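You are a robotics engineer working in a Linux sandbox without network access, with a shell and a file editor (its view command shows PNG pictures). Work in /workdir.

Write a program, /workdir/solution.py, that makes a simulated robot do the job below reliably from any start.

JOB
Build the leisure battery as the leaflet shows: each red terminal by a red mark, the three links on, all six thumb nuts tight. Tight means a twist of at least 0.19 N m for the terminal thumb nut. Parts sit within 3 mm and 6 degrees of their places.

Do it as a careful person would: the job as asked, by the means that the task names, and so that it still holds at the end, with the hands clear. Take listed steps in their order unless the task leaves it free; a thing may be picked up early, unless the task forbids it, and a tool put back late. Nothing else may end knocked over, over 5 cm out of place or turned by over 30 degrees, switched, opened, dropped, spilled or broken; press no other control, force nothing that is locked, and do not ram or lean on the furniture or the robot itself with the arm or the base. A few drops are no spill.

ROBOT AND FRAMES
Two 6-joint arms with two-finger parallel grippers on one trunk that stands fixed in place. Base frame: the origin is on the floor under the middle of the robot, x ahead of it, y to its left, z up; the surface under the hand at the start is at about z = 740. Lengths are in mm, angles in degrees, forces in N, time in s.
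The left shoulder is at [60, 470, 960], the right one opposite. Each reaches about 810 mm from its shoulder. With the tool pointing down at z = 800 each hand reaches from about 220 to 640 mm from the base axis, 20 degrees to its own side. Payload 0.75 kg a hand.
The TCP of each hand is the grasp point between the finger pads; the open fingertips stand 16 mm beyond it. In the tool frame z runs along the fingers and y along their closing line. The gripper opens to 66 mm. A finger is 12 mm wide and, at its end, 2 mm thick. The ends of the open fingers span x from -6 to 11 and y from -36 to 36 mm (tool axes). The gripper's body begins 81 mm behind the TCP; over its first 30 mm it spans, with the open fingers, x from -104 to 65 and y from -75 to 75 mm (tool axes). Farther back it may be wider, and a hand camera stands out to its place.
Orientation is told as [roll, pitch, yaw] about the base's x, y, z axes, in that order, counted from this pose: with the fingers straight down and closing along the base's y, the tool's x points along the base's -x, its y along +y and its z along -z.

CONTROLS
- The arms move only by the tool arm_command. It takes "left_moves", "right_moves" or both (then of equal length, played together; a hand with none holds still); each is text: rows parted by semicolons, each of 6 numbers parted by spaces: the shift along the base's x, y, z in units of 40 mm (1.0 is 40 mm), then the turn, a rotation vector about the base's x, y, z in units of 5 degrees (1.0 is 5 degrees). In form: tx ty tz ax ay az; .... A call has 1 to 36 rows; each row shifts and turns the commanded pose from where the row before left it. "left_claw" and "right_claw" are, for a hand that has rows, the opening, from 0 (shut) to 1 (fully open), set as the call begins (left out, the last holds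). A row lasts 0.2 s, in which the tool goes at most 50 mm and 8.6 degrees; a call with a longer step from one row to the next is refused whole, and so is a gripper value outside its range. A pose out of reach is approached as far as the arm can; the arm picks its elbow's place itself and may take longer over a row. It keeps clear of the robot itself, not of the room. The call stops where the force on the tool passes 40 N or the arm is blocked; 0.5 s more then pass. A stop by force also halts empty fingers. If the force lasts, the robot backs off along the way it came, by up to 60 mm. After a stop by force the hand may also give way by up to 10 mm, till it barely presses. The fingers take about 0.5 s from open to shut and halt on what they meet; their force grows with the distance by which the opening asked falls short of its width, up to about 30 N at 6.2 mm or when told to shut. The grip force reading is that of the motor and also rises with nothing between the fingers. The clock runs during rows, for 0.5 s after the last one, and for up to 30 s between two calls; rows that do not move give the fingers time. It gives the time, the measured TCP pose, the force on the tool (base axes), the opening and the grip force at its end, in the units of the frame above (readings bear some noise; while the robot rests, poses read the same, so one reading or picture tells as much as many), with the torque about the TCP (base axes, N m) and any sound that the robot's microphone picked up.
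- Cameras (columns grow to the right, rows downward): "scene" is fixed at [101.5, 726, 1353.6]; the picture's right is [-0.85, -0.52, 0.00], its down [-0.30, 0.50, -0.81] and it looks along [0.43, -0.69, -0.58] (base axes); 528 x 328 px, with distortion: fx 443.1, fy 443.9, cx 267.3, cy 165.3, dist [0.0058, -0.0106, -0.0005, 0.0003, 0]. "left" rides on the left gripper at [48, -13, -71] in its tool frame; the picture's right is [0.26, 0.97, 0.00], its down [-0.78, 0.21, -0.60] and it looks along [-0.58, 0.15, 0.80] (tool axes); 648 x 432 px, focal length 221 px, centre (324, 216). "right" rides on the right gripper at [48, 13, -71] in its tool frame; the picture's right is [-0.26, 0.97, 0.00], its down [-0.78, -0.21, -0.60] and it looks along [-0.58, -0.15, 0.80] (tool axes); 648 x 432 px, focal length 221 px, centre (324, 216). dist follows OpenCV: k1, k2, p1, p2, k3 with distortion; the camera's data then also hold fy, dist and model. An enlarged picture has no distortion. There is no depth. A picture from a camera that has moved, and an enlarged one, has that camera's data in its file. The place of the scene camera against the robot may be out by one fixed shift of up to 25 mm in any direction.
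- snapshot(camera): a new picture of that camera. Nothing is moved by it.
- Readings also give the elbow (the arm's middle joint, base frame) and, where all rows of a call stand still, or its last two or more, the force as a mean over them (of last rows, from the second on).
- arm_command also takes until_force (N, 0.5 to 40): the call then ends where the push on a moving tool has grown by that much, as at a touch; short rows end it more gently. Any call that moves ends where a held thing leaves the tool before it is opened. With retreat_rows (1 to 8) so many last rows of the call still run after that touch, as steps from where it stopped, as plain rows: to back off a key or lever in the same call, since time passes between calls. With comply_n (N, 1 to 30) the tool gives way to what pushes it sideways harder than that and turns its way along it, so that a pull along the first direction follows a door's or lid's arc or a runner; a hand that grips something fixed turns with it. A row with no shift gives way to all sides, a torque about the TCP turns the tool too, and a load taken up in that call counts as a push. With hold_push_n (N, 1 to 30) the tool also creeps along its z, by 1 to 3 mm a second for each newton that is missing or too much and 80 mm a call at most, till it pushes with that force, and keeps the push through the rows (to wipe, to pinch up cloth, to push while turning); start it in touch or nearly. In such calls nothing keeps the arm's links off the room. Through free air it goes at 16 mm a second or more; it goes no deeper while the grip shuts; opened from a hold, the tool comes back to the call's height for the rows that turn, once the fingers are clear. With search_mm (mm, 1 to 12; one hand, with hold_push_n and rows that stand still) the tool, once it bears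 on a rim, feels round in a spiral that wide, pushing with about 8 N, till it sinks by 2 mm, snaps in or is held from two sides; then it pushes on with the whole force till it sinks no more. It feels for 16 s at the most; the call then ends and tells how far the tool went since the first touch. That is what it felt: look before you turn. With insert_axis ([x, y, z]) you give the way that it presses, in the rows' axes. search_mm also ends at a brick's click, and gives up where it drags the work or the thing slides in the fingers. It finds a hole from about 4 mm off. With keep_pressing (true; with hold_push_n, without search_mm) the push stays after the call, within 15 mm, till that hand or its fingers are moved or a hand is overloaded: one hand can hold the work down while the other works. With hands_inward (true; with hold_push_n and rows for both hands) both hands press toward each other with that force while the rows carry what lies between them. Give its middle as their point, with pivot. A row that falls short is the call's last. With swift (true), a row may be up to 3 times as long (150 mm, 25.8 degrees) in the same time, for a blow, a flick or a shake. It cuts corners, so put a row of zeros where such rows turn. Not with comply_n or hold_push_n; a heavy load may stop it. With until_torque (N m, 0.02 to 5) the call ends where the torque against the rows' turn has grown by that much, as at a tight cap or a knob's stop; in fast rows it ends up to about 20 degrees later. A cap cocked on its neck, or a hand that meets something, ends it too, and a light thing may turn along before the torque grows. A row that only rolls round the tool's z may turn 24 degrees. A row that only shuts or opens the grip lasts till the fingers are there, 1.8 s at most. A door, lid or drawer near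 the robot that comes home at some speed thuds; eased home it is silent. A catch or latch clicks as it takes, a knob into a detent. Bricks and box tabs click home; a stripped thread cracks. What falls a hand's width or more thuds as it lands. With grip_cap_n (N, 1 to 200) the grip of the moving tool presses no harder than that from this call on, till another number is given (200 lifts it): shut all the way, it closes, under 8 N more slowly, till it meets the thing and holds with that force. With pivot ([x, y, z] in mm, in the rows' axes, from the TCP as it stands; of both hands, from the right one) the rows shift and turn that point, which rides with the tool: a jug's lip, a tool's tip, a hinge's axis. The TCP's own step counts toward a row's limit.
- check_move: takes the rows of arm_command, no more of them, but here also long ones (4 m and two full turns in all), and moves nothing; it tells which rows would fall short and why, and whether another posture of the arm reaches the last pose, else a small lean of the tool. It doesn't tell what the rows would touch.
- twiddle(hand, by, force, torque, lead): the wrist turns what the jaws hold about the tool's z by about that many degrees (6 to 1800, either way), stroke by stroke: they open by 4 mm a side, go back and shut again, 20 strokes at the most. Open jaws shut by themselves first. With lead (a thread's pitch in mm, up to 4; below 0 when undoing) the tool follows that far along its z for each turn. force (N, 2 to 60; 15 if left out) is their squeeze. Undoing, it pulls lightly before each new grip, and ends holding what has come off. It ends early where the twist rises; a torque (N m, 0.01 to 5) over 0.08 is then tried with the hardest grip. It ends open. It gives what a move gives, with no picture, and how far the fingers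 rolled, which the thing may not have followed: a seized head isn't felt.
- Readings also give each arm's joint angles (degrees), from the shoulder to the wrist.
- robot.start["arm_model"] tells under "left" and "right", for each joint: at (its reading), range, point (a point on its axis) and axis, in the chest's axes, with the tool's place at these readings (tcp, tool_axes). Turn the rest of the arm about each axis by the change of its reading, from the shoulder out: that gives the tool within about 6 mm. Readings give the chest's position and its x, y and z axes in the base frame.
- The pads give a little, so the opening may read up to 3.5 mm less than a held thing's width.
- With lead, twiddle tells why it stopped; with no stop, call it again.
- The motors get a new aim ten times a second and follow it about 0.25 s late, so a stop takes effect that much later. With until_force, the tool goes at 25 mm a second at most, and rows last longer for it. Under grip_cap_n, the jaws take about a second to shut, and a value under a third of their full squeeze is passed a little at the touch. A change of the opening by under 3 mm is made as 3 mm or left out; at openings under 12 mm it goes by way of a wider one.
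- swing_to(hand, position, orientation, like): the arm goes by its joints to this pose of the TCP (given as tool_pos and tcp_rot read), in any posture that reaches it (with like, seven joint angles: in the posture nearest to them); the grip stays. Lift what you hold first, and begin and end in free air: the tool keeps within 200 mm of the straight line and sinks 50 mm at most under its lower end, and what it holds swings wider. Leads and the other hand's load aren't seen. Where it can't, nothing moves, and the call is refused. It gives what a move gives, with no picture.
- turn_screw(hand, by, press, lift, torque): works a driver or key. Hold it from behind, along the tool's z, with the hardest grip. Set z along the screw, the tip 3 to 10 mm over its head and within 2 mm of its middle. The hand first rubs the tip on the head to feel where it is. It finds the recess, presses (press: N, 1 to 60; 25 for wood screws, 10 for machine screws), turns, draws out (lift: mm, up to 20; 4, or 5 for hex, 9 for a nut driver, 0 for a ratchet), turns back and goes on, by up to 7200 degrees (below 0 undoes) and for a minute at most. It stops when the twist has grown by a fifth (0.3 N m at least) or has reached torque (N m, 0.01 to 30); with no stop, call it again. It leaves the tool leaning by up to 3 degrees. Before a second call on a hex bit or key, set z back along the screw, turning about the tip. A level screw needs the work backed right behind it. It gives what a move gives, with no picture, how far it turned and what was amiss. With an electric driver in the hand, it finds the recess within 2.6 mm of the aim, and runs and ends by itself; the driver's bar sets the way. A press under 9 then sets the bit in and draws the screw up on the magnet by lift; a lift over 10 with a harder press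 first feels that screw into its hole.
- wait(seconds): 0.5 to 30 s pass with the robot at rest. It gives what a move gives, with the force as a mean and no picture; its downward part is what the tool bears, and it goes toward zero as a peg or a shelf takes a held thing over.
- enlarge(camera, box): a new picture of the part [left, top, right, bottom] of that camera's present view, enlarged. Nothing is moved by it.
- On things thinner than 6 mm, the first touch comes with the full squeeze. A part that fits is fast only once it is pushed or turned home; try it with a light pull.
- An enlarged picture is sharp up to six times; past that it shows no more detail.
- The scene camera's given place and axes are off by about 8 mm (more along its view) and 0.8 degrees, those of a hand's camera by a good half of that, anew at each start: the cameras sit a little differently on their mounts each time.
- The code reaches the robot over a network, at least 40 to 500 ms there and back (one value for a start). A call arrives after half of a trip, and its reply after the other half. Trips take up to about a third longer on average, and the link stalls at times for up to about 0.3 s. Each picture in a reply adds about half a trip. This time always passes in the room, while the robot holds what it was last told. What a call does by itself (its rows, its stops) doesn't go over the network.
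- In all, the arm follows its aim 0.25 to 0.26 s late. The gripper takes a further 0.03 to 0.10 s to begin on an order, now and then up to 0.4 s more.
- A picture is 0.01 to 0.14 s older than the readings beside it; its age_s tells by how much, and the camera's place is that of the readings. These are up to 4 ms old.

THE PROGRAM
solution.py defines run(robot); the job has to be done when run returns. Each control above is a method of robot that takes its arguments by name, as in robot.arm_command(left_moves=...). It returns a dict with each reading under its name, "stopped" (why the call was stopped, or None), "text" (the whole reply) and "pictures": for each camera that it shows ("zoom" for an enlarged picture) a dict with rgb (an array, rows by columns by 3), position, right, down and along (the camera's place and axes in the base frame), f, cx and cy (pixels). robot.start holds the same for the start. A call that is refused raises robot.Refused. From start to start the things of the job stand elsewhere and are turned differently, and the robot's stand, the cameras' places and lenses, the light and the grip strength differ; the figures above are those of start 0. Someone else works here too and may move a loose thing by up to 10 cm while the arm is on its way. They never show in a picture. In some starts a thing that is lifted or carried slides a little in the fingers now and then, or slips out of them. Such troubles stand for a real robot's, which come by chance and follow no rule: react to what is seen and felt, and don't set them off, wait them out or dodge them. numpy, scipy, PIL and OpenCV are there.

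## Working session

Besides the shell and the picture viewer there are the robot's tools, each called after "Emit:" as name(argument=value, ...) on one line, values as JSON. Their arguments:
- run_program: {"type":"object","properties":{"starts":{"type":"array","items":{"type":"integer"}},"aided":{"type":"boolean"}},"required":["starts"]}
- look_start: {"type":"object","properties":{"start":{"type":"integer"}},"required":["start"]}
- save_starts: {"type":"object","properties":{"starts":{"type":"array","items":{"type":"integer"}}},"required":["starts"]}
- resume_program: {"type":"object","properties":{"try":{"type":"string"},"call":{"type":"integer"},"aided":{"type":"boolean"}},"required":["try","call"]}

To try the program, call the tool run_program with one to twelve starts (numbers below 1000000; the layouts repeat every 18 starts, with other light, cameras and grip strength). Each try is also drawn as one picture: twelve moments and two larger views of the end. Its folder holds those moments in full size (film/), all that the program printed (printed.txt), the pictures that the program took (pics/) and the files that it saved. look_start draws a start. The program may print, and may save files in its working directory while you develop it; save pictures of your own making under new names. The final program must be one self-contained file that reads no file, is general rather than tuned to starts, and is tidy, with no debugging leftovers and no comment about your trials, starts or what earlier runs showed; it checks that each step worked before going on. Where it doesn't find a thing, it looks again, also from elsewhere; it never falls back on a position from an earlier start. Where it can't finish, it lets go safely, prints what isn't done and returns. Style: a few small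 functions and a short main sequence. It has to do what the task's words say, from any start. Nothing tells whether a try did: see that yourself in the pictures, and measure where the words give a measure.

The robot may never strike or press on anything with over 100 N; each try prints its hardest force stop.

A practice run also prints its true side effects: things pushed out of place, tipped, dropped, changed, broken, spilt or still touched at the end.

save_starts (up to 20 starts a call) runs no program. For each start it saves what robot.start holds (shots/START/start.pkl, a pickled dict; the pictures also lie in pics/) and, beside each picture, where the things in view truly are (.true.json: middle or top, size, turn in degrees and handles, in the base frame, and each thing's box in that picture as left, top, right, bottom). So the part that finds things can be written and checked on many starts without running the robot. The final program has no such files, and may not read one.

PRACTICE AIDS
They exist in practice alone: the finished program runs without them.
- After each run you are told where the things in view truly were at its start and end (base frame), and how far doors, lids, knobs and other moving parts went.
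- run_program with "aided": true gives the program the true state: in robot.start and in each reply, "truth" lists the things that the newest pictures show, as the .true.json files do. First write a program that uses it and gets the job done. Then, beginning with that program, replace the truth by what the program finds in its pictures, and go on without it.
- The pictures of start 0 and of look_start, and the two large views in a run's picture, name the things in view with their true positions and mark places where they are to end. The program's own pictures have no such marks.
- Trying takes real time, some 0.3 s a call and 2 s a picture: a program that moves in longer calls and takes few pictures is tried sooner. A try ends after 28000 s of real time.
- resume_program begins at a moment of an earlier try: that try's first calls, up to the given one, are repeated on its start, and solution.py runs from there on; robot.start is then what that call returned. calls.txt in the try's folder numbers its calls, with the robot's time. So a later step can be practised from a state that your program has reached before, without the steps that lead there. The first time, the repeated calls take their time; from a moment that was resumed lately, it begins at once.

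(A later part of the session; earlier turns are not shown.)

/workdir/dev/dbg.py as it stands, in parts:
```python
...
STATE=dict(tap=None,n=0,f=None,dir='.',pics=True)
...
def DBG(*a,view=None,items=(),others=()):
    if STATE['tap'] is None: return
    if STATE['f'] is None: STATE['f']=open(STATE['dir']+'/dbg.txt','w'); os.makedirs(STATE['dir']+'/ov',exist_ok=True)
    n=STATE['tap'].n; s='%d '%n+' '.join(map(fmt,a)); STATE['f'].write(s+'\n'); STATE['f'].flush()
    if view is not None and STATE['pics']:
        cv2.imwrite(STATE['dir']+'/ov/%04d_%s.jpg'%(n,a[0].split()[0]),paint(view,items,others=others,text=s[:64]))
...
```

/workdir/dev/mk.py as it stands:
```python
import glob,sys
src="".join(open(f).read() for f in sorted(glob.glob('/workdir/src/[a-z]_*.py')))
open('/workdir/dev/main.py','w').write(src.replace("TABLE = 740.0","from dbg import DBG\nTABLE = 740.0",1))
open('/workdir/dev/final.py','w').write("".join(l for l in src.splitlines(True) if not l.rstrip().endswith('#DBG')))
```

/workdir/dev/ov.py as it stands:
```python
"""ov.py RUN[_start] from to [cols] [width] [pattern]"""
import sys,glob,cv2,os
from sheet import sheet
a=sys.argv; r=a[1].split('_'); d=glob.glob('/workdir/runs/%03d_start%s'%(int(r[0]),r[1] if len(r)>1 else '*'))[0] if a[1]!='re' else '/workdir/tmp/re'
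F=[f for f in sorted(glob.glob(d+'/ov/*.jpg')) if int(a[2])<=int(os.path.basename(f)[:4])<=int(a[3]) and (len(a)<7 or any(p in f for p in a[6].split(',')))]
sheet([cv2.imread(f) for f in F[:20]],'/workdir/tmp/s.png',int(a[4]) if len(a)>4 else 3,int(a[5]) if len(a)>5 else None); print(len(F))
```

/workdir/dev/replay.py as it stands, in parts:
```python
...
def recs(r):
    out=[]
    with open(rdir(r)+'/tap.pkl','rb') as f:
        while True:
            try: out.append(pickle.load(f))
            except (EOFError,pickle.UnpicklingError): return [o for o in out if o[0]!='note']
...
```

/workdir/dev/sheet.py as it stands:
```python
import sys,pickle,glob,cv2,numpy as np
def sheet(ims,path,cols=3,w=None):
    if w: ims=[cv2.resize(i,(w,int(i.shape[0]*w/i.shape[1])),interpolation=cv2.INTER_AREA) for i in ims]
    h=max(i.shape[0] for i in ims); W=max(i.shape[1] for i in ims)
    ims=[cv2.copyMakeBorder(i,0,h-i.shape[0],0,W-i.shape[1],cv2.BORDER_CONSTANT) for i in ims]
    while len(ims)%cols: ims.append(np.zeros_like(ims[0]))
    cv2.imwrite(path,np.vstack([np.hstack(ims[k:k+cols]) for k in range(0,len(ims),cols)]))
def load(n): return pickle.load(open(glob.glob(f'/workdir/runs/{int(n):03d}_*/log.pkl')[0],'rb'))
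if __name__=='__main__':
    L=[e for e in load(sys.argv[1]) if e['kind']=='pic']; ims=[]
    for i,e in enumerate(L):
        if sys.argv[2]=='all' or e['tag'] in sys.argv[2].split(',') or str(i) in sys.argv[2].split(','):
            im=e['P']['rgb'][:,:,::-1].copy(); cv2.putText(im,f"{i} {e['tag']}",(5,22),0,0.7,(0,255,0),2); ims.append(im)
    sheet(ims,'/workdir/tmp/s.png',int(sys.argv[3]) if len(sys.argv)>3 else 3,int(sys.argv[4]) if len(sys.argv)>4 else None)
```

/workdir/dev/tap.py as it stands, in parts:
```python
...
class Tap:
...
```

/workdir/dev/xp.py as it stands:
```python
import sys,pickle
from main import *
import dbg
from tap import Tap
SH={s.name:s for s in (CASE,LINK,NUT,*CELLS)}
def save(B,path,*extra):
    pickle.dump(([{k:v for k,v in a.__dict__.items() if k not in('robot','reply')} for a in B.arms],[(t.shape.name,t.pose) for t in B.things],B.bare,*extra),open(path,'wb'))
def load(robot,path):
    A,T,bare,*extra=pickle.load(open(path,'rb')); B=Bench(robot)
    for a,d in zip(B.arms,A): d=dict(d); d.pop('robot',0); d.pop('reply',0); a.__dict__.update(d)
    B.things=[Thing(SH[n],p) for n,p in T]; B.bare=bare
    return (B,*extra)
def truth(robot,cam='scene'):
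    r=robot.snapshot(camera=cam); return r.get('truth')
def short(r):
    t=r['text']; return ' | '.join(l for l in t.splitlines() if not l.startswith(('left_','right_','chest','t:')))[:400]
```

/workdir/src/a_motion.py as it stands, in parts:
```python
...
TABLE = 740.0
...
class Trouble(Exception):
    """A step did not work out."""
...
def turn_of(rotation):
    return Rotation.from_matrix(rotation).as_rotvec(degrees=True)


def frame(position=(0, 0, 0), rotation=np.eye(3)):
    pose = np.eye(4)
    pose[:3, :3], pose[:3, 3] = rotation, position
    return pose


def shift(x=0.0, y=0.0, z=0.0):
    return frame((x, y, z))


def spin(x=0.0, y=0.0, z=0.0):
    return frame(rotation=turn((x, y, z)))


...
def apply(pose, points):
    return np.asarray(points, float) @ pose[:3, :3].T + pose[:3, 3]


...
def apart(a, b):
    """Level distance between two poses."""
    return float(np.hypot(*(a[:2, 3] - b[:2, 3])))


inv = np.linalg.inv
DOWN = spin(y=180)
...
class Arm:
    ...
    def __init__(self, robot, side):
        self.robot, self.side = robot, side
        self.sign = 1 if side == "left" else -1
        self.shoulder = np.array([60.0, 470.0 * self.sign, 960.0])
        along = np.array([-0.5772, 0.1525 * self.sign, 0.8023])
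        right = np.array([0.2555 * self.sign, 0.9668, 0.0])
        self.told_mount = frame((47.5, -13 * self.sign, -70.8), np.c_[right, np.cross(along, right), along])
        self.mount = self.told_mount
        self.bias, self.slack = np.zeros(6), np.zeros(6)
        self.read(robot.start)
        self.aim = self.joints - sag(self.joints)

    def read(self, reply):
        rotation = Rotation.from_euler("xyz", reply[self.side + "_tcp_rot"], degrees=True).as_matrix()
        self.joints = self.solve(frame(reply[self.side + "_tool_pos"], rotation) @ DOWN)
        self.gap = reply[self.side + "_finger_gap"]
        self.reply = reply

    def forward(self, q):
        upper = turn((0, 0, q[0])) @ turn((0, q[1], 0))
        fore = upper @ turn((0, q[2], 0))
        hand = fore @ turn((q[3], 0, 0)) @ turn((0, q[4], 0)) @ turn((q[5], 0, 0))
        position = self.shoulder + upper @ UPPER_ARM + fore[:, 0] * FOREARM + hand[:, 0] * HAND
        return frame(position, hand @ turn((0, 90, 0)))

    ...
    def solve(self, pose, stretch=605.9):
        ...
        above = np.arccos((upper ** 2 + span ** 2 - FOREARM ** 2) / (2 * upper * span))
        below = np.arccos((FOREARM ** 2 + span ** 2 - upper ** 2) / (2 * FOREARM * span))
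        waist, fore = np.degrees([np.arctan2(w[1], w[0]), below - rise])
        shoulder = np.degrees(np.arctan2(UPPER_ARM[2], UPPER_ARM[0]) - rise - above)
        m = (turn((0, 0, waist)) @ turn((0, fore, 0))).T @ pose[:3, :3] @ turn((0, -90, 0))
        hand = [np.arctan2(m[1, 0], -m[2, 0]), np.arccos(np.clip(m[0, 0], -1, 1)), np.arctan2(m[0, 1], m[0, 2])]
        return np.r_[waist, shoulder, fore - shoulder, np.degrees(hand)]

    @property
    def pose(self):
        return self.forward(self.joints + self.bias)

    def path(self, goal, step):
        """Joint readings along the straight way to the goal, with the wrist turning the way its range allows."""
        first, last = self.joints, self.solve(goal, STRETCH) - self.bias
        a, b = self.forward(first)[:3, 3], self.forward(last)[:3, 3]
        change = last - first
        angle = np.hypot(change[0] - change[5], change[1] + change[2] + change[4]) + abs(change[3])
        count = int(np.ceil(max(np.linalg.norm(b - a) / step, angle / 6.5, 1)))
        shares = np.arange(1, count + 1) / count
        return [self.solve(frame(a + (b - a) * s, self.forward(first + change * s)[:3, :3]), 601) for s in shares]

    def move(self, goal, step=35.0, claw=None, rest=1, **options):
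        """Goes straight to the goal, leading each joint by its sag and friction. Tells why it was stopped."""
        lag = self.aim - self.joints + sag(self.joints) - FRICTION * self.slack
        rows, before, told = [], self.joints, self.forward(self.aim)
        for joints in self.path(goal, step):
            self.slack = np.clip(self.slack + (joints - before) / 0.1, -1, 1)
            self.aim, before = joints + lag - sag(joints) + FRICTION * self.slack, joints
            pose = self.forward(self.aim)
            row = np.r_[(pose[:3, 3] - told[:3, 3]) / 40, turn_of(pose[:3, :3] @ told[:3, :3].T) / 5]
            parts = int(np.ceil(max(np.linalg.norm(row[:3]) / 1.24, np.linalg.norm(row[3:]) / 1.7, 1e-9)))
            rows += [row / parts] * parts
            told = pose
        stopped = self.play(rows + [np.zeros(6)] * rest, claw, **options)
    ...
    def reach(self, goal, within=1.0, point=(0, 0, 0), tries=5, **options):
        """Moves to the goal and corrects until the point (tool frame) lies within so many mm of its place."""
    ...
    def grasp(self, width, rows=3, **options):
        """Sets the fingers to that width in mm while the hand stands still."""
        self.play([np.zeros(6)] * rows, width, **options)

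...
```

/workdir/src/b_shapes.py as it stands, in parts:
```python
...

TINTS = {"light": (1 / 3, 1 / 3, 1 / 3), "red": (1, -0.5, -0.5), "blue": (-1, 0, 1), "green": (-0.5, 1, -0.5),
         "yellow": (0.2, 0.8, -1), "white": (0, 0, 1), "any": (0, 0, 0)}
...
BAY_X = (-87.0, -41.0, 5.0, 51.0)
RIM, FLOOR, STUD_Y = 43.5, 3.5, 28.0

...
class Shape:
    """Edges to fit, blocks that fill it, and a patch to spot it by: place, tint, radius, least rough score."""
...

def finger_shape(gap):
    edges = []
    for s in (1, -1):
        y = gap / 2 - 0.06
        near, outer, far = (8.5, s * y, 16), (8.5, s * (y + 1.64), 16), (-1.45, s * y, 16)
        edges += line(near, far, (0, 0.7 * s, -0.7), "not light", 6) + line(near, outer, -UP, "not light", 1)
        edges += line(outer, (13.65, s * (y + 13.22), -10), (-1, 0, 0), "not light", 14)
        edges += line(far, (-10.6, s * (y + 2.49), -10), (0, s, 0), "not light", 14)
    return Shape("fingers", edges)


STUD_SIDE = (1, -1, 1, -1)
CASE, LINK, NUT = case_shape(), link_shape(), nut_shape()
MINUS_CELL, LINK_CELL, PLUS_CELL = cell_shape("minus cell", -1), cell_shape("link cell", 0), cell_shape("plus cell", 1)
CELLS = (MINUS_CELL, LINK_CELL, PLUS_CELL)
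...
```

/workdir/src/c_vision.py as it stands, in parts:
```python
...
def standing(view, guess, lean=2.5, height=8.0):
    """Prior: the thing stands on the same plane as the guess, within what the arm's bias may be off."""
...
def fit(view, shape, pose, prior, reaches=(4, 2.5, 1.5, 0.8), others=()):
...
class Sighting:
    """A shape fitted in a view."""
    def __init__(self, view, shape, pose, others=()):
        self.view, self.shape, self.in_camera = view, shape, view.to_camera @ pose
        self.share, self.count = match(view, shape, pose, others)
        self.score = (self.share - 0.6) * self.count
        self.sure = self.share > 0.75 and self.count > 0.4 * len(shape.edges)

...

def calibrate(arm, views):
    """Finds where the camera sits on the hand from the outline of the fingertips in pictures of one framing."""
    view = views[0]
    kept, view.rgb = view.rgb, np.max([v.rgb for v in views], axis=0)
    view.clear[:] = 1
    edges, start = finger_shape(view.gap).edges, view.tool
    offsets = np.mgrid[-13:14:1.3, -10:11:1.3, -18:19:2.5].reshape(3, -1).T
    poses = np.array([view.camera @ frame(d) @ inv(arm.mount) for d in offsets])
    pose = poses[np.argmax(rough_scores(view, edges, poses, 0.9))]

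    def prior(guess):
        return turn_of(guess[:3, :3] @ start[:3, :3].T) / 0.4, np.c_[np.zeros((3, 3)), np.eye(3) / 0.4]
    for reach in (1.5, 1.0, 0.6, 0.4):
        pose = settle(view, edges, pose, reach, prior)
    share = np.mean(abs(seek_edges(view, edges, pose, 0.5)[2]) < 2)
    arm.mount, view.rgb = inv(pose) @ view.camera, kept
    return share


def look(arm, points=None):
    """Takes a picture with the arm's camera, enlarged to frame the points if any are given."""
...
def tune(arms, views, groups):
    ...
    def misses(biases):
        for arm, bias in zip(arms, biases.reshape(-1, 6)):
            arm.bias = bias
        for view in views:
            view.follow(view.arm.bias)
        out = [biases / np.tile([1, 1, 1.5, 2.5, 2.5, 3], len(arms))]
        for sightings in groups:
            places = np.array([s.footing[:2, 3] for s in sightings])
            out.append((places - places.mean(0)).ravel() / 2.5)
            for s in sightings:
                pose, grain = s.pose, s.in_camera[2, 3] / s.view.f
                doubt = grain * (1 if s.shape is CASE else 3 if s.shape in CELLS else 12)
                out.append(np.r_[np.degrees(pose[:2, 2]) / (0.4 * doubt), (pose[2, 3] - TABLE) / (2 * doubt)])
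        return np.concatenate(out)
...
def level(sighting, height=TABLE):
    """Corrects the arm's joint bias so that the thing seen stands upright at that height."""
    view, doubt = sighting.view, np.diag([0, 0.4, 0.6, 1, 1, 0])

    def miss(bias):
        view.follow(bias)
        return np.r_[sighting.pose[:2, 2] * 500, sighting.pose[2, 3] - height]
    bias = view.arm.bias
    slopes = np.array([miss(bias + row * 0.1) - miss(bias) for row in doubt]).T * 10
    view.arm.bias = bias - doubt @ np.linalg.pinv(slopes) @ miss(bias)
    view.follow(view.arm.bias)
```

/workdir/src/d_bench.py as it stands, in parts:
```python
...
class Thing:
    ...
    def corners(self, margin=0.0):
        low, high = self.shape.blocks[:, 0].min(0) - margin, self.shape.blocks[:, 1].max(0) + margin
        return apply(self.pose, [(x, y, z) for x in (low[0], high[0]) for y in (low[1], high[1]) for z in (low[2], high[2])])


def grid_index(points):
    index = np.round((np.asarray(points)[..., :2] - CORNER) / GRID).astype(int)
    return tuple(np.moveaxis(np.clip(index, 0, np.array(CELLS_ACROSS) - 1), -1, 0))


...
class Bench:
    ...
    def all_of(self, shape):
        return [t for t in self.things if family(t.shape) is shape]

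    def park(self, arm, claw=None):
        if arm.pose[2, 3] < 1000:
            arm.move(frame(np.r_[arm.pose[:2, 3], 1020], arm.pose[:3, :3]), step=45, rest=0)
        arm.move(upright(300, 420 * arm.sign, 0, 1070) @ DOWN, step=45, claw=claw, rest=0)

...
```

```bash
cd /workdir; grep -v -e reach -e ' top ' runs/015_start5/dbg.txt | cut -c1-130
```

```text
1 ---- trial 0 [ 0.2 -0.5 -0.2]
4 before 0.91 0.89 err [-0.6 -0.5 43.2] [-0.1  0.1 -0.3] rel [  1.1   1.6 101.8] case moved [-0.5 -0.3]
6 after 0.91 0.91 err [-0.6  0.6 26.2] [0.5 0.3 0.3] rel [  0.4   1.9 101.8] case moved [-0.1  0.5]
9 ---- trial 1 [-2.4  1.8  0.6]
13 before 0.92 0.88 err [-1.6  1.5 42.5] [-0.  -0.1  1. ] rel [ -0.3   1.9 101.8] case moved [-0.1 -0.4]
15 after 0.93 0.90 err [-1.1  1.3 28.2] [ 0.2 -0.2  0.5] rel [ -0.3   1.7 101.9] case moved [0.1 0.5]
19 ---- trial 2 [-0.3  0.8  0.1]
23 before 0.92 0.90 err [-2.  -1.4 41.3] [-0.4  0.1  0.1] rel [ -1.2   1.3 101.8] case moved [0.1 0.4]
25 after 0.91 0.89 err [-0.3  1.8 30.6] [ 0.1 -0.1 -0. ] rel [ -1.2   1.3 101.8] case moved [-0.2 -0.3]
28 ---- trial 3 [-0.6  1.  -0.2]
32 before 0.92 0.88 err [ 0.3  0.3 42.6] [-0.2 -0.1 -0.4] rel [ -1.8   1.2 101.9] case moved [0.  0.2]
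34 after 0.90 0.89 err [ 0.6  2.2 36.1] [0.4 0.2 0.3] rel [ -1.8   2.  101.7] case moved [ 0.5 -0. ]
37 ---- trial 4 [-0.3 -0.8  0.2]
39 before 0.90 0.87 err [-1.  -0.1 43.9] [ 0.3 -0.1  0.2] rel [ -1.8   2.1 101.8] case moved [ 0.1 -0. ]
41 after 0.88 0.88 err [-0.5  0.6 30.2] [ 0.2 -0.2  0.3] rel [ -1.8   2.1 101.7] case moved [-0.6  0. ]
44 ---- trial 5 [-0.1  0.5 -0.3]
48 before 0.90 0.87 err [-3.5 -3.7 40.4] [-0.6  0.5  0. ] rel [ -3.6   1.6 101.7] case moved [0.1 0.3]
50 after 0.89 0.90 err [-0.2  1.8 29.5] [ 0.1 -0.2 -0.4] rel [ -3.5   1.6 101.7] case moved [0.1 0.1]
54 ---- trial 6 [ 0.1 -0.9  0.4]
58 before 0.88 0.88 err [ 0.  -1.5 43.1] [-0.   0.1  0.2] rel [ -3.6   1.6 101.7] case moved [-0.3  0.2]
60 after 0.90 0.90 err [-0.7  0.8 30.1] [ 0.  -0.3  0.7] rel [ -3.6   1.6 101.7] case moved [-0.2  0.1]
63 ---- trial 7 [0.2 0.3 0.2]
67 before 0.89 0.90 err [-0.2 -1.  40.7] [-0.3  0.2  0.2] rel [ -4.1   1.2 101.6] case moved [0.2 0.2]
69 after 0.87 0.89 err [-0.6  1.6 28.5] [ 0.2 -0.3  0.2] rel [ -4.2   1.2 101.7] case moved [-0.5  0. ]
72 ---- trial 8 [-1.   0.8  1. ]
76 before 0.89 0.89 err [-1.7  0.9 43.5] [-0.   0.3  0.5] rel [ -4.7   1.2 101.7] case moved [-0.1  0. ]
78 after 0.89 0.92 err [-0.8  1.3 28. ] [0.  0.2 0.8] rel [ -4.7   1.2 101.6] case moved [-0.3  0.4]
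82 ---- trial 9 [-1.6 -1.7 -0.8]
84 before 0.86 0.92 err [-3.1 -1.6 42.9] [-0.1  0.2 -0.5] rel [ -5.5   1.1 101.6] case moved [0.3 0. ]
86 after 0.85 0.93 err [-1.1  0.7 27.8] [ 0.8 -0.5 -0. ] rel [ -6.6   0.6 101.6] case moved [-0.5  0.6]
90 ---- trial 10 [1.3 0.2 1.1]
91 before err [-2.3 -3.4 48.4] [-3.   5.   1.2] F [-5.3  1.9 -6.9]
92 dip err [-1.1 -2.  36.5] [-3.   5.   0.7] F [-3.7  1.1 -4.5]
93 push err [ 1.2  1.5 38. ] [-3.2  5.4  1.4] F [-8.4  1.6 -4.7]
95 after 0.82 0.92 err [-0.5  1.1 21. ] [-1.6  1.3  0. ] rel [ -6.2   2.1 101.8] case moved [-0.1  0.9]
99 ---- trial 11 [1.1 0.3 0.3]
100 before err [-1.2 -3.4 47.4] [-3.   4.9  0. ] F [-5.3  1.7 -5. ]
101 dip err [-1.5 -0.6 38.4] [-2.7  5.1 -0. ] F [ 0.4  0.  -4. ]
102 push err [-0.2  0.8 35.8] [-3.5  5.5  0.6] F [-5.   4.2 -4.5]
104 after 0.85 0.92 err [-0.2  1.3 21.6] [-0.9  0.7 -0.1] rel [ -4.8   2.6 101.8] case moved [ 0.6 -0.1]
108 ---- trial 12 [-0.3  1.3 -1.1]
109 before err [-2.8 -2.1 48.5] [-2.9  5.1 -1.5] F [-6.2  1.2 -6.8]
110 dip err [-1.2 -1.2 37.4] [-2.7  4.7 -1.2] F [-0.7  0.1 -4.1]
111 push err [-0.3  2.2 36.4] [-3.5  5.3 -0.4] F [-8.   3.6 -4.6]
113 after 0.86 0.91 err [-0.4  1.3 21.4] [-0.8  0.3 -0.4] rel [ -4.2   2.7 102. ] case moved [1.2 0.2]
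116 ---- trial 13 [-0.6  0.4  1.8]
117 before err [-3.4 -2.6 50.7] [-2.7  4.9  1.3] F [-5.2  3.2 -6.2]
118 dip err [-1.5 -2.9 37.4] [-3.   4.8  1.8] F [-0.9 -0.2 -3.8]
119 push err [-0.2  1.5 36.5] [-3.6  5.3  2. ] F [-7.4  2.8 -5.2]
121 after 0.89 0.93 err [-0.3  0.4 21.6] [-2.2 -0.2  0. ] rel [ -1.    2.7 102.3] case moved [-0.8  0.2]
125 ---- trial 14 [-1.1 -1.6 -0.6]
127 before err [-3.9 -5.3 48. ] [-3.1  5.  -0.4] F [ 0.3 -0.5 -4.3]
128 dip err [-3.1 -3.5 38.7] [-2.9  4.9 -0.5] F [-0.1 -1.7 -4.1]
129 push err [-0.6  1.2 35.4] [-3.1  5.2 -0.2] F [-7.1  3.1 -5.4]
131 after 0.89 0.92 err [-0.7  0.6 21.9] [ 0.2  0.3 -0.6] rel [ -1.8   2.3 102.3] case moved [0.1 0.4]
134 ---- trial 15 [ 1.5 -0.4  1.3]
136 before err [-0.  -2.2 47.5] [-3.2  4.8  1.6] F [-5.9  1.6 -5.8]
137 dip err [-2.9 -2.9 38.1] [-2.9  5.   1.2] F [ 0.3 -0.1 -1.2]
138 push err [-0.1  0.3 35.5] [-3.2  5.4  1.3] F [-7.6  4.9 -4.3]
140 after 0.88 0.94 err [-0.5  0.8 21.9] [-2.3  0.7 -0. ] rel [ -0.3   3.3 102.4] case moved [ 0.2 -0.1]
143 ---- trial 16 [-2.8  1.7  1. ]
145 before err [-6.8 -1.4 46.4] [-3.2  5.2  1. ] F [-3.1  0.8 -5. ]
146 dip err [-4.7  1.3 40.3] [-2.8  4.8  0.8] F [ 0.9 -0.4 -3.1]
147 push err [-1.4  1.8 34.8] [-3.   5.3  1.2] F [-7.3  3.3 -5.2]
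149 after 0.91 0.93 err [-0.5  0.6 21.8] [-1.5 -0.5  0.2] rel [  0.8   2.7 102.6] case moved [-0.1  0.7]
153 ---- trial 17 [-2.1  0.2  1.2]
155 before err [-6.4 -2.1 47.2] [-3.3  5.   0.7] F [-5.6  1.8 -5.3]
156 dip err [-4.4 -2.4 38.8] [-2.9  4.7  1.5] F [-0.9  0.8  0.1]
157 push err [-1.2  1.  34.7] [-3.1  5.4  0.9] F [-7.   2.8 -4.8]
159 after 0.91 0.91 err [-0.7  0.9 21.7] [-1.5  0.3  0.3] rel [  2.7   2.7 102.7] case moved [-0.9  0.5]
163 ---- trial 18 [0.1 1.5 2.4]
165 before err [-1.1 -2.4 46.1] [-2.9  4.9  2.5] F [-1.4  0.2 -4.3]
166 dip err [-3.9 -0.8 38.5] [-3.   4.9  2.4] F [ 0.4 -0.6 -2.2]
167 push err [-0.1  2.  36.3] [-3.6  5.6  2.3] F [-7.6  3.6 -5.2]
169 after 0.91 0.96 err [-0.7  0.5 21.3] [-3.5  0.3 -0. ] rel [  7.9   3.8 102.7] case moved [-0.5 -0.3]
173 ---- trial 19 [ 0.4 -0.4 -0.8]
175 before err [-3.7 -2.6 48.5] [-3.   5.3 -0.7] F [-4.2  1.7 -5.1]
176 dip err [-2.1 -2.1 38. ] [-2.9  4.9 -0.7] F [ 0.   0.6 -3.1]
177 push err [-1.1  1.  35.1] [-3.3  5.3 -0.1] F [-6.2  4.4 -5.4]
179 after 0.91 0.99 err [-0.6  1.6 21.7] [ 0.1 -0.1  0. ] rel [  7.7   3.4 102.8] case moved [ 1.2 -0. ]
```

```bash
cd /workdir; python3 - <<'E'
import re
p='src/b_shapes.py'; s=open(p).read()
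s=s.replace('"red": (1, -0.5, -0.5)','"red": (0.8, -1.2, 0.4)')
s=s.replace('''def finger_shape(gap):''','''def joined(parts, bare=()):
    """One shape of several, given as (shape, pose); those in bare only hide what lies behind them."""
    edges = [np.c_[apply(pose, s.edges[:, :3]), s.edges[:, 3:6] @ pose[:3, :3].T, s.edges[:, 6:9] @ pose[:3, :3].T,
                   s.edges[:, 9:]] for s, pose in parts]
    blocks = [np.sort(apply(pose, s.blocks), axis=1) for s, pose in [*parts, *bare]]
    return Shape(parts[0][0].name, np.vstack(edges), np.vstack(blocks), parts[0][0].key)


def finger_shape(gap):''')
s=s.replace("RIM, FLOOR, STUD_Y = 43.5, 3.5, 28.0","RIM, FLOOR, STUD_Y, WASHER, STUD_TOP = 43.5, 3.5, 28.0, 90.0, 101.5")
open(p,'w').write(s)
p='src/c_vision.py'; s=open(p).read()
s=s.replace('''    bias = view.arm.bias
    slopes''','''    bias = view.arm.usual_bias
    slopes''')
s=s.replace('''            arm.bias = bias
''','''            arm.bias = arm.usual_bias = bias
''')
s=s.replace('''        self.view, self.shape, self.in_camera = view, shape, view.to_camera @ pose
''','''        self.view, self.shape, self.in_camera = view, shape, view.to_camera @ pose
''')
s=s.replace('''def calibrate(arm, views):''','''def track(view, shape, guess, others=(), lean=2.5, height=8.0):
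    """Fits the shape near where it should be, and from a ring of places around that if it is not there."""
    prior, best = standing(view, guess, lean, height), None
    size = min(np.ptp(shape.edges[:, 0]) / 8, 8.0)
    for x, y in ((0, 0), (1, 0), (-1, 0), (0, 1), (0, -1), (1, 1), (-1, -1), (1, -1), (-1, 1)):
        pose = fit(view, shape, shift(x * size, y * size) @ guess, prior, (size, 0.6 * size, 2, 1.2, 0.7), others)
        found = Sighting(view, shape, pose, others)
        best = found if best is None or found.score > best.score else best
        if best.share > 0.82:
            break
    return best


def calibrate(arm, views):''')
open(p,'w').write(s)
p='src/a_motion.py'; s=open(p).read()
s=s.replace("self.bias, self.slack = np.zeros(6), np.zeros(6)","self.usual_bias, self.bias, self.slack = np.zeros((3, 6))")
open(p,'w').write(s)
p='src/d_bench.py'; s=open(p).read()
s=s.replace('''    def park(self''','''    @property
    def case(self):
        return self.all_of(CASE)[0]

    def battery(self):
        """The case with all that sits in it, as one shape."""
        seated = [(t.shape, t.seat) for t in self.things if t.seat is not None]
        return joined([(CASE, np.eye(4))] + [p for p in seated if p[0] in CELLS], [p for p in seated if p[0] not in CELLS])

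    def note_case(self, pose):
        self.case.pose = pose
        for thing in self.things:
            if thing.seat is not None:
                thing.pose = pose @ thing.seat

    def others(self, *things):
        return [(t.shape, t.pose) for t in self.things if t not in things]

    def park(self''')
open(p,'w').write(s)
E
cat > src/e_hands.py <<'E'


# ---------------------------------------------------------------- taking and carrying

def hand_points(gap):
    """Points on the outside of the fingers, the gripper's body and the camera, in the tool frame."""
    fingers = [(x, s * (gap / 2 + y), z) for z, xs, thick in
               ((16, (-6, 11), 3), (-10, (-11, 14), 14), (-40, (-22, 0, 21), 32), (-70, (-32, 0, 24), 45))
               for x in xs for y in (0, thick) for s in (1, -1)]
    body = [(x, y, z) for x in np.linspace(-104, 65, 10) for y in np.linspace(-75, 75, 9) for z in (-81, -115)]
    return np.array(fingers + body + [(x, y, -63) for x in (35, 62) for y in (-28, 0, 28)])


def overlap(heights, points):
    """How deep the points lie in what stands on the table (below zero: by how much they clear it)."""
    return float((heights[grid_index(points)] + TABLE - points[..., 2]).max())


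class Grip:
    """A way to hold a thing. pose is the tool's in the thing's frame: the fingertips at the height tips, the pads
    over the place at; clear is how far the hand has to rise for the fingertips to be over its top."""

    def __init__(self, yaw, tilt, tips, width, opening, clear, pad=3.0, at=(0, 0), cost=0.0):
        pose = spin(z=yaw) @ spin(y=-tilt) @ DOWN
        lowest = apply(pose, [(-3, 0, 16), (9, 0, 16)])[:, 2].min()
        self.pose = frame(np.r_[at - apply(pose, (pad, 0, 11))[:2], tips - lowest], pose[:3, :3])
        self.width, self.opening, self.clear, self.cost = width, opening, clear, cost + abs(tilt)


def travel(bench, arm, goal, claw=None):
    """Takes the hand to the goal over the top of whatever is in the way."""
    points = hand_points(max(arm.gap, claw or 0))
    if arm.load:
        points = np.vstack([points, apply(inv(arm.pose), arm.load.corners(0))])
    heights, start = bench.heights([arm.load], 14), arm.pose
    way = np.array([apply(arm.forward(q + arm.bias), points) for q in arm.path(goal, 12)])
    levels = np.linspace(start[2, 3], goal[2, 3], len(way) + 1)[1:]
    top = max(level + overlap(heights, step) for level, step in zip(levels, way)) + 20
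    top = min(max(top, start[2, 3], goal[2, 3]), 1060)
    for pose in (shift(z=top - start[2, 3]) @ start, shift(z=top - goal[2, 3]) @ goal):
        if apart(pose, goal) > 8 or top - goal[2, 3] > 8:
            arm.move(pose, claw=claw, rest=0)
    return arm.reach(goal, 4, tries=2, claw=claw)


def locate(bench, arm, thing):
    """Finds the thing in a close picture and levels the arm's bias on it."""
    view = look(arm, thing.corners(12))
    others = bench.others(thing)
    best = max((track(view, shape, thing.pose, others, 1.5) for shape in (CELLS if thing.shape in CELLS else [thing.shape])),
               key=lambda s: s.score)
    DBG("locate", best.shape.name, best.share, best.count, (best.pose - thing.pose)[:3, 3], np.degrees(best.pose[:2, 2]), view=view, items=[(best.shape, best.pose)])  #DBG
    if not best.sure:
        raise Trouble("the %s is not where it was" % thing.shape.name)
    level(best)
    thing.shape, thing.pose = best.shape, best.footing


def pick(bench, arm, thing, grip):
    travel(bench, arm, shift(z=grip.clear + 25) @ thing.pose @ grip.pose, claw=grip.opening + 16)
    locate(bench, arm, thing)
    arm.reach(shift(z=grip.clear + 5) @ thing.pose @ grip.pose, 2, tries=2, claw=grip.opening)
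    locate(bench, arm, thing)
    arm.reach(thing.pose @ grip.pose, 1.0, (0, 0, 12), step=10)
    arm.grasp(0)
    DBG("grasp", thing.shape.name, arm.gap, (inv(thing.pose @ grip.pose) @ arm.pose)[:3, 3])  #DBG
    arm.load, arm.hold = thing, inv(arm.pose) @ thing.pose
    arm.reach(shift(z=20) @ arm.pose, 6, step=10, tries=2)
    thing.pose = arm.pose @ arm.hold
E
cat > src/f_build.py <<'E'


# ---------------------------------------------------------------- building

def compare(bench, arm, seat):
    """Looks at the held part and the battery together; gives the part's pose as seen from its seat."""
    part, case = arm.load, bench.case
    around = apply(case.pose @ seat, [(x, y, RIM - seat[2, 3] if part.shape in CELLS else 0) for x in (-75, 75) for y in (-55, 55)])
    view = look(arm, np.vstack([apply(arm.pose @ arm.hold, part.shape.edges[:, :3]), around]))
    held = track(view, part.shape, view.tool @ arm.hold, lean=4, height=4)
    battery = track(view, bench.battery(), case.pose, [(part.shape, held.pose)])
    error = inv(battery.pose @ seat) @ held.pose
    DBG("compare", held.share, held.count, battery.share, battery.count, "err", error[:3, 3], turn_of(error[:3, :3]), "hold", (inv(view.tool) @ held.pose)[:3, 3], view=view, items=[(held.shape, held.pose), (battery.shape, battery.pose)])  #DBG
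    arm.hold = inv(view.tool) @ held.pose
    level(battery)
    bench.note_case(battery.footing)
    part.pose = held.pose
    return error


def hold_at(bench, arm, seat, height):
    """The tool's pose that has the held part at that height over its seat."""
    return bench.case.pose @ shift(z=height) @ seat @ inv(arm.hold)
E
python3 - <<'E'
p='/workdir/src/a_motion.py'; s=open(p).read()
s=s.replace("        self.read(robot.start)\n","        self.load, self.hold = None, None\n        self.read(robot.start)\n")
open(p,'w').write(s)
p='/workdir/dev/xp.py'; s=open(p).read()
s=s.replace("not in('robot','reply')","not in('robot','reply','load')").replace("[(t.shape.name,t.pose) for t in B.things],B.bare,*extra)","[(t.shape.name,t.pose,t.seat,[a.load is t for a in B.arms]) for t in B.things],B.bare,*extra)")
s=s.replace("    B.things=[Thing(SH[n],p) for n,p in T]; B.bare=bare\n","""    B.things=[Thing(SH[t[0]],t[1]) for t in T]; B.bare=bare
    for th,t in zip(B.things,T):
        if len(t)>2:
            th.seat=t[2]
            for a,h in zip(B.arms,t[3]):
                if h: a.load=th
""")
open(p,'w').write(s)
E
cat > solution.py <<'E'
import sys,pickle; sys.path[:0]=['/workdir/dev']
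from xp import *
def run(robot):
    robot=dbg.STATE['tap']=Tap(robot); B,rel=load(robot,'/workdir/tmp/state.pkl'); L,R=B.arms
    for a in B.arms: a.usual_bias=a.bias
    L.load=[t for t in B.things if t.shape is MINUS_CELL][0]; L.hold=rel
    for bay,shape in enumerate((MINUS_CELL,LINK_CELL,LINK_CELL,PLUS_CELL)):
        seat=shift(BAY_X[bay],0,FLOOR)@spin(z=90-90*STUD_SIDE[bay])
        if bay:
            cell=[t for t in B.things if t.shape is shape and t.seat is None][0]
            g=min((Grip(y,0,83,16,34,19,2) for y in(90,-90)),key=lambda g:max(abs(L.solve(cell.pose@g.pose)[5]),abs(L.solve(B.case.pose@seat@g.pose)[5])))
            pick(B,L,cell,g); travel(B,L,hold_at(B,L,seat,95))
        for h in ((55,44) if bay else (44,)):
            compare(B,L,seat); L.reach(hold_at(B,L,seat,h),1.2,L.hold[:3,3],step=10,tries=3)
        compare(B,L,seat)
        L.move(hold_at(B,L,seat,20),step=4,rest=0); L.move(hold_at(B,L,seat,-12),step=6); e=compare(B,L,seat)
        L.grasp(34); L.load.seat=seat; L.load=None; B.note_case(B.case.pose); L.move(shift(z=35)@L.pose,step=12)
    link=min(B.all_of(LINK),key=lambda t:np.hypot(*(t.pose[:2,3]-L.shoulder[:2]))); seat=shift(-64,28,WASHER)
    gs=[(Grip(y,0,2.5,18,36,11),s) for y in(0,180) for s in(seat,seat@spin(z=180))]
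    g,seat=min(gs,key=lambda gs:max(abs(L.solve(link.pose@gs[0].pose)[5]),abs(L.solve(B.case.pose@gs[1]@gs[0].pose)[5])))
    pick(B,L,link,g); travel(B,L,hold_at(B,L,seat,30))
    for h in (18,):
        compare(B,L,seat); L.reach(hold_at(B,L,seat,h),1.0,L.hold[:3,3],step=10,tries=3)
    compare(B,L,seat)
    save(B,'/workdir/tmp/state2.pkl',seat); print(robot.n)
E
python3 dev/mk.py
```

```text
(no output)
```

Emit:
resume_program(try="012_start5", call=101)

```text
start 5: the program ran to its end; ended at 353 s after 97 calls; force stops 3, the hardest at 51 N; side effects: leisure cell is still touched; leisure link is still touched; picture: runs/016_start5/film.png
truly, at the start (base frame, mm): cell case middle [500.0, 233.0, 764.0], turned -78.0 degrees; minus end cell middle [430.0, 565.0, 791.0], turned -95.0 degrees; link cell middle [342.0, 462.0, 789.0], turned -118.0 degrees; link cell middle [341.0, 284.0, 789.0], turned -36.0 degrees; plus end cell middle [603.0, 540.0, 791.0], turned -11.0 degrees; copper cell link middle [349.0, 178.0, 746.0], turned -52.0 degrees; copper cell link middle [479.0, 47.0, 746.0], turned -95.0 degrees; copper cell link middle [545.0, 8.0, 746.0], turned -105.0 degrees; terminal thumb nut middle [267.0, -125.0, 751.0], turned -123.0 degrees; terminal thumb nut middle [333.0, -85.0, 751.0], turned -7.0 degrees; terminal thumb nut middle [363.0, 5.0, 751.0], turned -109.0 degrees; terminal thumb nut middle [415.0, -13.0, 751.0], turned -55.0 degrees; terminal thumb nut middle [525.0, -141.0, 751.0], turned 28.0 degrees; terminal thumb nut middle [488.0, -23.0, 751.0], turned 12.0 degrees; large burner lid middle [380.0, -240.0, 747.0], turned -90.0 degrees; small burner crown middle [366.0, -327.0, 750.0], turned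 -130.0 degrees
truly, at the end (base frame, mm): cell case middle [500.0, 233.0, 764.0], turned -78.0 degrees; minus end cell middle [481.0, 317.0, 798.0], turned -78.0 degrees; link cell middle [511.0, 278.0, 832.0], turned 104.0 degrees; link cell middle [502.0, 228.0, 796.0], turned -78.0 degrees; plus end cell middle [635.0, 394.0, 760.0], turned -126.0 degrees; copper cell link middle [522.0, 277.0, 886.0], turned -79.0 degrees; copper cell link middle [479.0, 47.0, 746.0], turned -95.0 degrees; copper cell link middle [545.0, 8.0, 746.0], turned -105.0 degrees; terminal thumb nut middle [267.0, -125.0, 751.0], turned -123.0 degrees; terminal thumb nut middle [333.0, -85.0, 751.0], turned -7.0 degrees; terminal thumb nut middle [363.0, 5.0, 751.0], turned -109.0 degrees; terminal thumb nut middle [415.0, -13.0, 751.0], turned -55.0 degrees; terminal thumb nut middle [525.0, -141.0, 751.0], turned 28.0 degrees; terminal thumb nut middle [488.0, -23.0, 751.0], turned 12.0 degrees; battery leaflet middle [726.0, 107.0, 873.0], turned -81.0 degrees; small burner crown middle [366.0, -327.0, 750.0], turned -130.0 degrees
97
```

```bash
cd /workdir; grep -v -e reach runs/016_start5/dbg.txt | cut -c1-130; python3 dev/ov.py 16 58 200 3 500; tail -1 runs/016_start5/calls.txt
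```

```text
1 compare 0.89 95 1.00 91 err [-1.4 -0.3 45.8] [0.  0.2 0.1] hold [  1.    1.9 101.8]
3 compare 0.89 95 1.00 89 err [-0.2  0.6 45.5] [0.1 0.2 0.2] hold [  1.1   2.  101.8]
6 compare 0.87 97 0.91 43 err [ 0.2  1.7 -0.6] [ 0.6  0.2 -0.1] hold [  1.    3.1 101.5]
11 locate link cell 0.97 161 [ 2.7 -1.2 -3.7] [-0.8  0.3]
13 locate link cell 0.96 150 [0.8 0.  0. ] [-0.2 -0.1]
15 grasp link cell 15.50 [-0.1  1.2 -0.3]
20 compare 0.88 107 0.87 238 err [-4.8 -3.1 90.4] [-1.2  1.3 -0.8] hold [  0.3   1.2 100. ]
24 compare 0.92 111 0.86 229 err [ 0.5 -1.1 53.7] [ 0.5 -0.1  0.5] hold [ -0.3   1.6 100.1]
27 compare 0.90 112 0.88 217 err [ 0.2 -2.5 45.4] [-0.4 -0.2  0.1] hold [  0.    1.2 100. ]
30 compare 0.88 110 0.86 180 err [ -1.6 -11.8  35.6] [-2.6  0.9 -1.8] hold [  0.8   0.9 100. ]
36 locate link cell 0.98 167 [ 1.6  1.8 -3.5] [-0.5 -0.7]
38 locate link cell 0.95 149 [ 0.3  0.7 -0. ] [-0.1 -0.1]
41 grasp link cell 15.50 [ 0.2 -1.5 -0.8]
46 compare 0.92 112 0.56 321 err [-4.9  4.5 87.3] [-1.4  2.4  0.2] hold [  3.9   2.3 100.2]
50 compare 0.92 111 0.46 316 err [-0.3  0.5 56.9] [ 0.4  0.3 -0.1] hold [  3.8   1.9 100.3]
52 compare 0.95 111 0.43 281 err [-0.6 -0.6 44.9] [-0.1 -0.  -0.2] hold [  3.7   2.  100.2]
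55 compare 0.90 111 0.35 130 err [ 4.   2.  -8.8] [ 0.8  0.3 -0. ] hold [  2.    2.8 100.2]
60 locate plus cell 0.80 142 [  4.3  -0.  -13. ] [-0.3  0.4]
63 locate plus cell 0.80 126 [ 0.3 -0.7 -0.2] [-0.1  0.3]
65 grasp plus cell 15.50 [ 0.4 -0.3 -0.9]
70 compare 0.74 86 0.00 3 err [248.1 -74.1   8.4] [ 11.6   7.2 -77.3] hold [  0.5  -0.5 100.1]
72 compare 0.24 37 0.62 261 err [ 76.6 -48.7  30.6] [  2.3   2.6 -18.6] hold [-14.3   4.5 103.6]
75 compare 0.26 39 0.49 245 err [-0.2 10.2 48.4] [ 1.7  1.1 -1. ] hold [-3.7  1.1 98.6]
78 compare 0.18 28 0.82 120 err [  1.1 -13.9 -13.6] [0.7 0.2 0.3] hold [-16.4   4.   98.7]
85 locate link 0.85 74 [ 1.2 -1.3 -1. ] [-0.6  1. ]
87 locate link 0.89 74 [ 0.1 -0.  -0.5] [-0.2  0.3]
90 grasp link 17.30 [-0.7  0.5 -0.8]
95 compare 0.86 66 0.48 230 err [-24.6  -2.7  49.1] [-0.2  1.9 -2. ] hold [ 3.5  0.1 18.1]
97 compare 0.85 66 0.44 224 err [-24.6  -3.8  49.4] [-0.1  0.3 -1.3] hold [ 3.7 -0.1 17.3]
10
198 352.3 s enlarge
```

View /workdir/tmp/s.png

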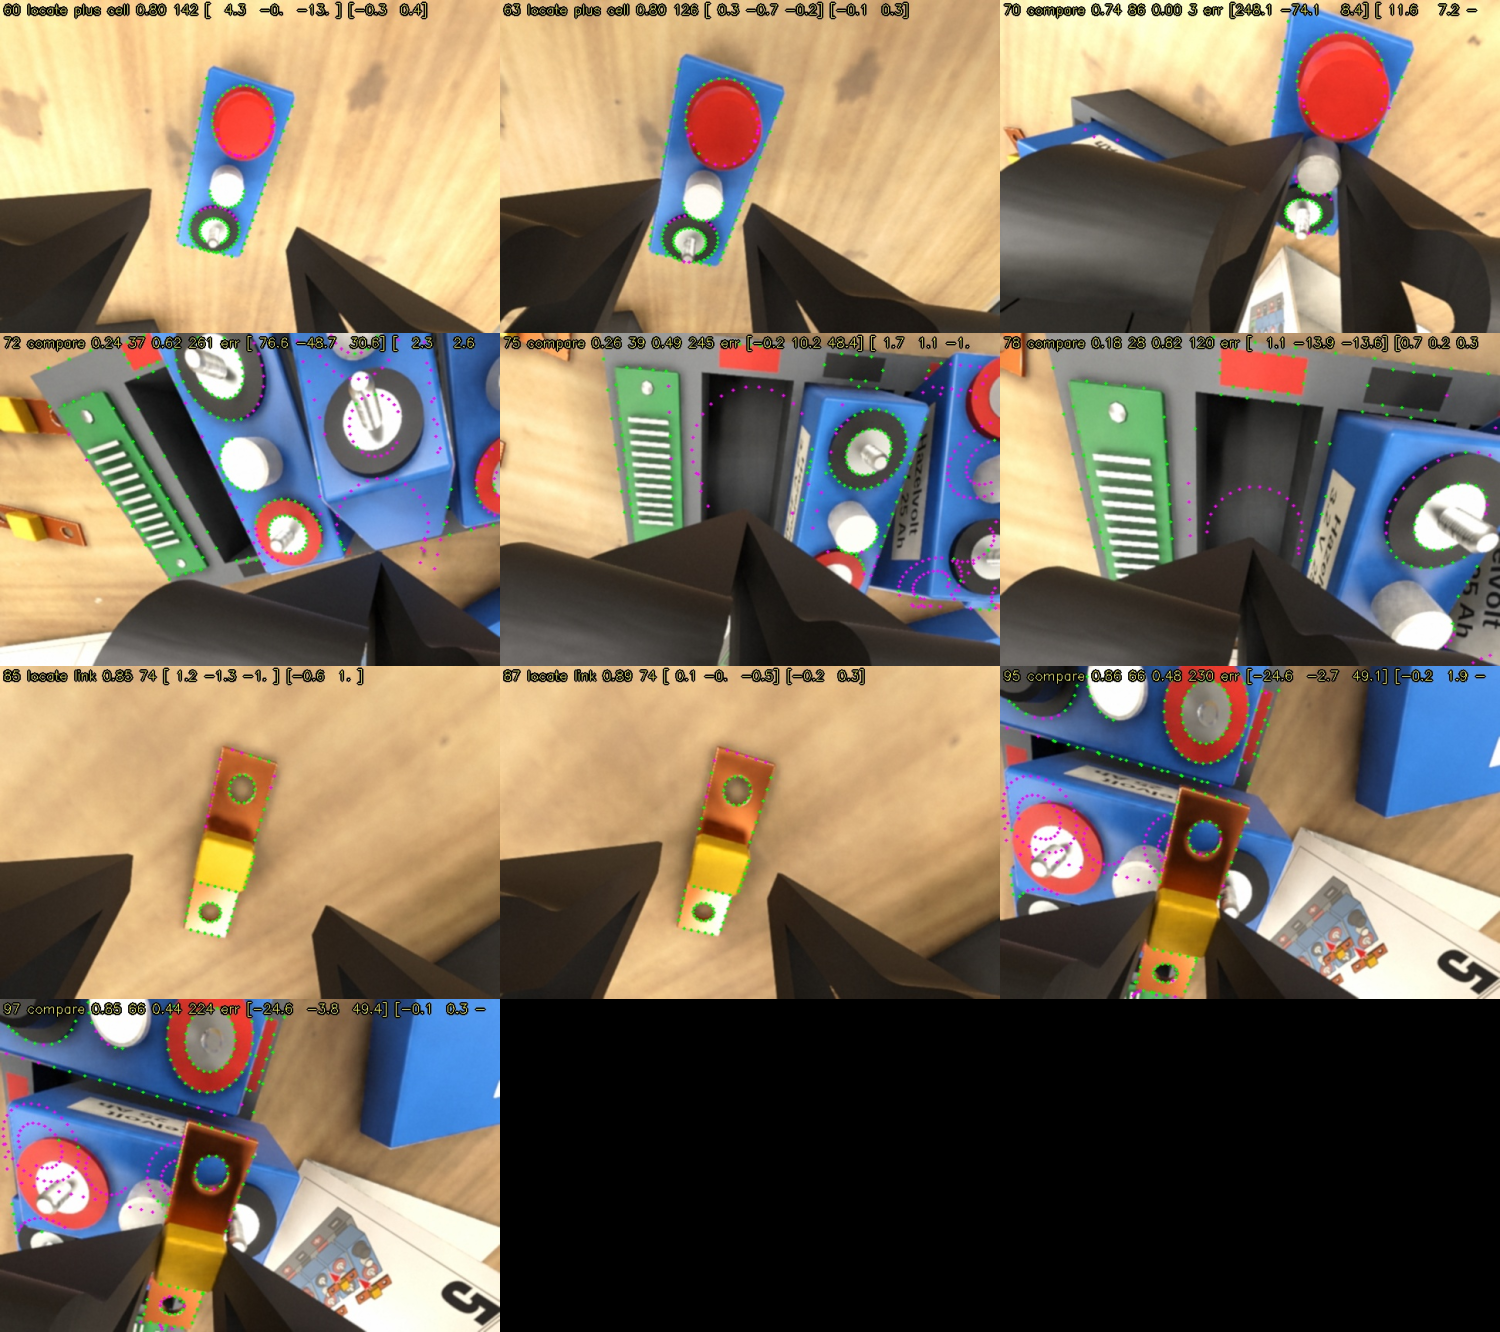

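```bash
cd /workdir; cat > dev/calls.py <<'E'
"""calls.py RUN from to"""
import sys; sys.path[:0]=['/workdir/dev']
from replay import *
np.set_printoptions(precision=1,suppress=True,linewidth=200)
R=recs(sys.argv[1])
for n in range(int(sys.argv[2]),min(int(sys.argv[3])+1,len(R))):
    name,k,r=R[n]
    if name in('snapshot','enlarge'): print(n,name); continue
    s='right' if 'right_moves' in k or k.get('hand')=='right' else 'left'
    o={a:(round(b,2) if isinstance(b,float) else b) for a,b in k.items() if 'moves' not in a}
    rows=np.array([[float(v) for v in x.split()] for x in k[s+'_moves'].split(';')]) if s+'_moves' in k else np.zeros((0,6))
    extra=' | '.join(l for l in r['text'].splitlines() if not l.startswith(('left_','right_','chest','t:','left joints','right joints')))[:300]
    print(n,s[0],name if name!='arm_command' else len(rows),rows.sum(0)*[40,40,40,5,5,5],o or '','->',r[s+'_tool_pos'],r[s+'_tcp_rot'],'F',r[s+'_contact_force'],'gap',r[s+'_finger_gap'],extra)
E
python3 dev/calls.py 16 65 74; python3 dev/calls.py 16 26 30; python3 -c "
import cv2
a=cv2.imread('/workdir/runs/016_start5/film.png'); print(a.shape); cv2.imwrite('/workdir/tmp/s.png',cv2.resize(a,None,fx=0.8,fy=0.8,interpolation=cv2.INTER_AREA))"
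```

```text
65 l 3 [0. 0. 0. 0. 0. 0.] {'left_claw': 0.0} -> [604.1, 540.7, 837.1] [2.7, -1.1, -103.5] F [-0.1, 0.2, 4.8] gap 15.5 stops so far: 1, the hardest at 51 N
66 l 3 [ 4.5  0.4 39.1  0.2 -1.8 -0.2]  -> [601.7, 539.8, 845.1] [1.6, -1.7, -103.5] F [2.4, 0.1, -9.3] gap 15.5 stops so far: 1, the hardest at 51 N
67 l 4 [ -4.2  -1.  105.3  -0.2   1.1  -0.7]  -> [604.8, 540.2, 943.6] [-0.2, -2.5, -104.2] F [7.9, 1.4, -8.3] gap 15.5 stops so far: 1, the hardest at 51 N
68 l 18 [ -98.1 -359.    11.2  -12.7    7.4  113. ]  -> [591.3, 504.2, 905.9] [-4.7, -2.8, -91.5] F [-8.8, -0.1, -6.0] gap 15.5 stops so far: 2, the hardest at 51 N | stopped in row 4 (left hand): the force on the tool passed its limit at 40 N (the readings are from after the stop); the commanded pose is now the measured one
69 l 17 [ -84.4 -322.    23.9   -7.8    2.2  101.1]  -> [559.2, 432.1, 845.1] [-10.9, 0.6, -68.0] F [-5.9, 2.0, -5.2] gap 15.5 stops so far: 3, the hardest at 51 N | stopped in row 6 (left hand): the arm was blocked; the commanded pose is now the measured one
70 enlarge
71 l 28 [ -45.8 -259.1   48.8   -1.1   -4.7   77.9]  -> [534.4, 271.3, 878.7] [-5.5, 1.0, -19.4] F [0.5, 0.2, -2.4] gap 0.0 stops so far: 3, the hardest at 51 N | stopped in row 18 (left hand): the held thing left the tool; the commanded pose is now the measured one
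72 enlarge
73 l 12 [-36.4 -94.6   9.    1.3   1.2  18.5]  -> [497.9, 178.2, 889.8] [-3.9, 2.0, -0.9] F [-5.1, 3.2, -0.7] gap 0.0 stops so far: 3, the hardest at 51 N
74 l 2 [ 1.3 -0.9  2.4  1.4 -1.   0.1]  -> [499.9, 177.8, 891.9] [-2.7, 1.1, -0.8] F [-5.1, 3.5, -0.5] gap 0.0 stops so far: 3, the hardest at 51 N
26 l 2 [ 3.7  2.8 -0.6 -0.3 -0.1  0.6]  -> [492.3, 270.7, 889.7] [1.5, 1.0, -169.3] F [-2.9, 0.9, -4.3] gap 15.5 
27 enlarge
28 l 7 [ -1.8  -0.4 -26.9  -0.1   0.8   0. ]  -> [495.5, 270.2, 880.4] [1.8, 1.5, -170.1] F [-8.8, 4.5, 17.5] gap 15.5 
29 l 9 [ -4.2   0.4 -47.6   0.2   0.9   1.4]  -> [498.6, 272.2, 880.1] [2.5, 2.6, -170.3] F [-3.0, 0.7, 2.0] gap 15.5 stops so far: 1, the hardest at 51 N | stopped in row 5 (left hand): the force on the tool passed its limit at 51 N (the readings are from after the stop); the commanded pose is now the measured one
30 enlarge
(1000, 1280, 3)
```

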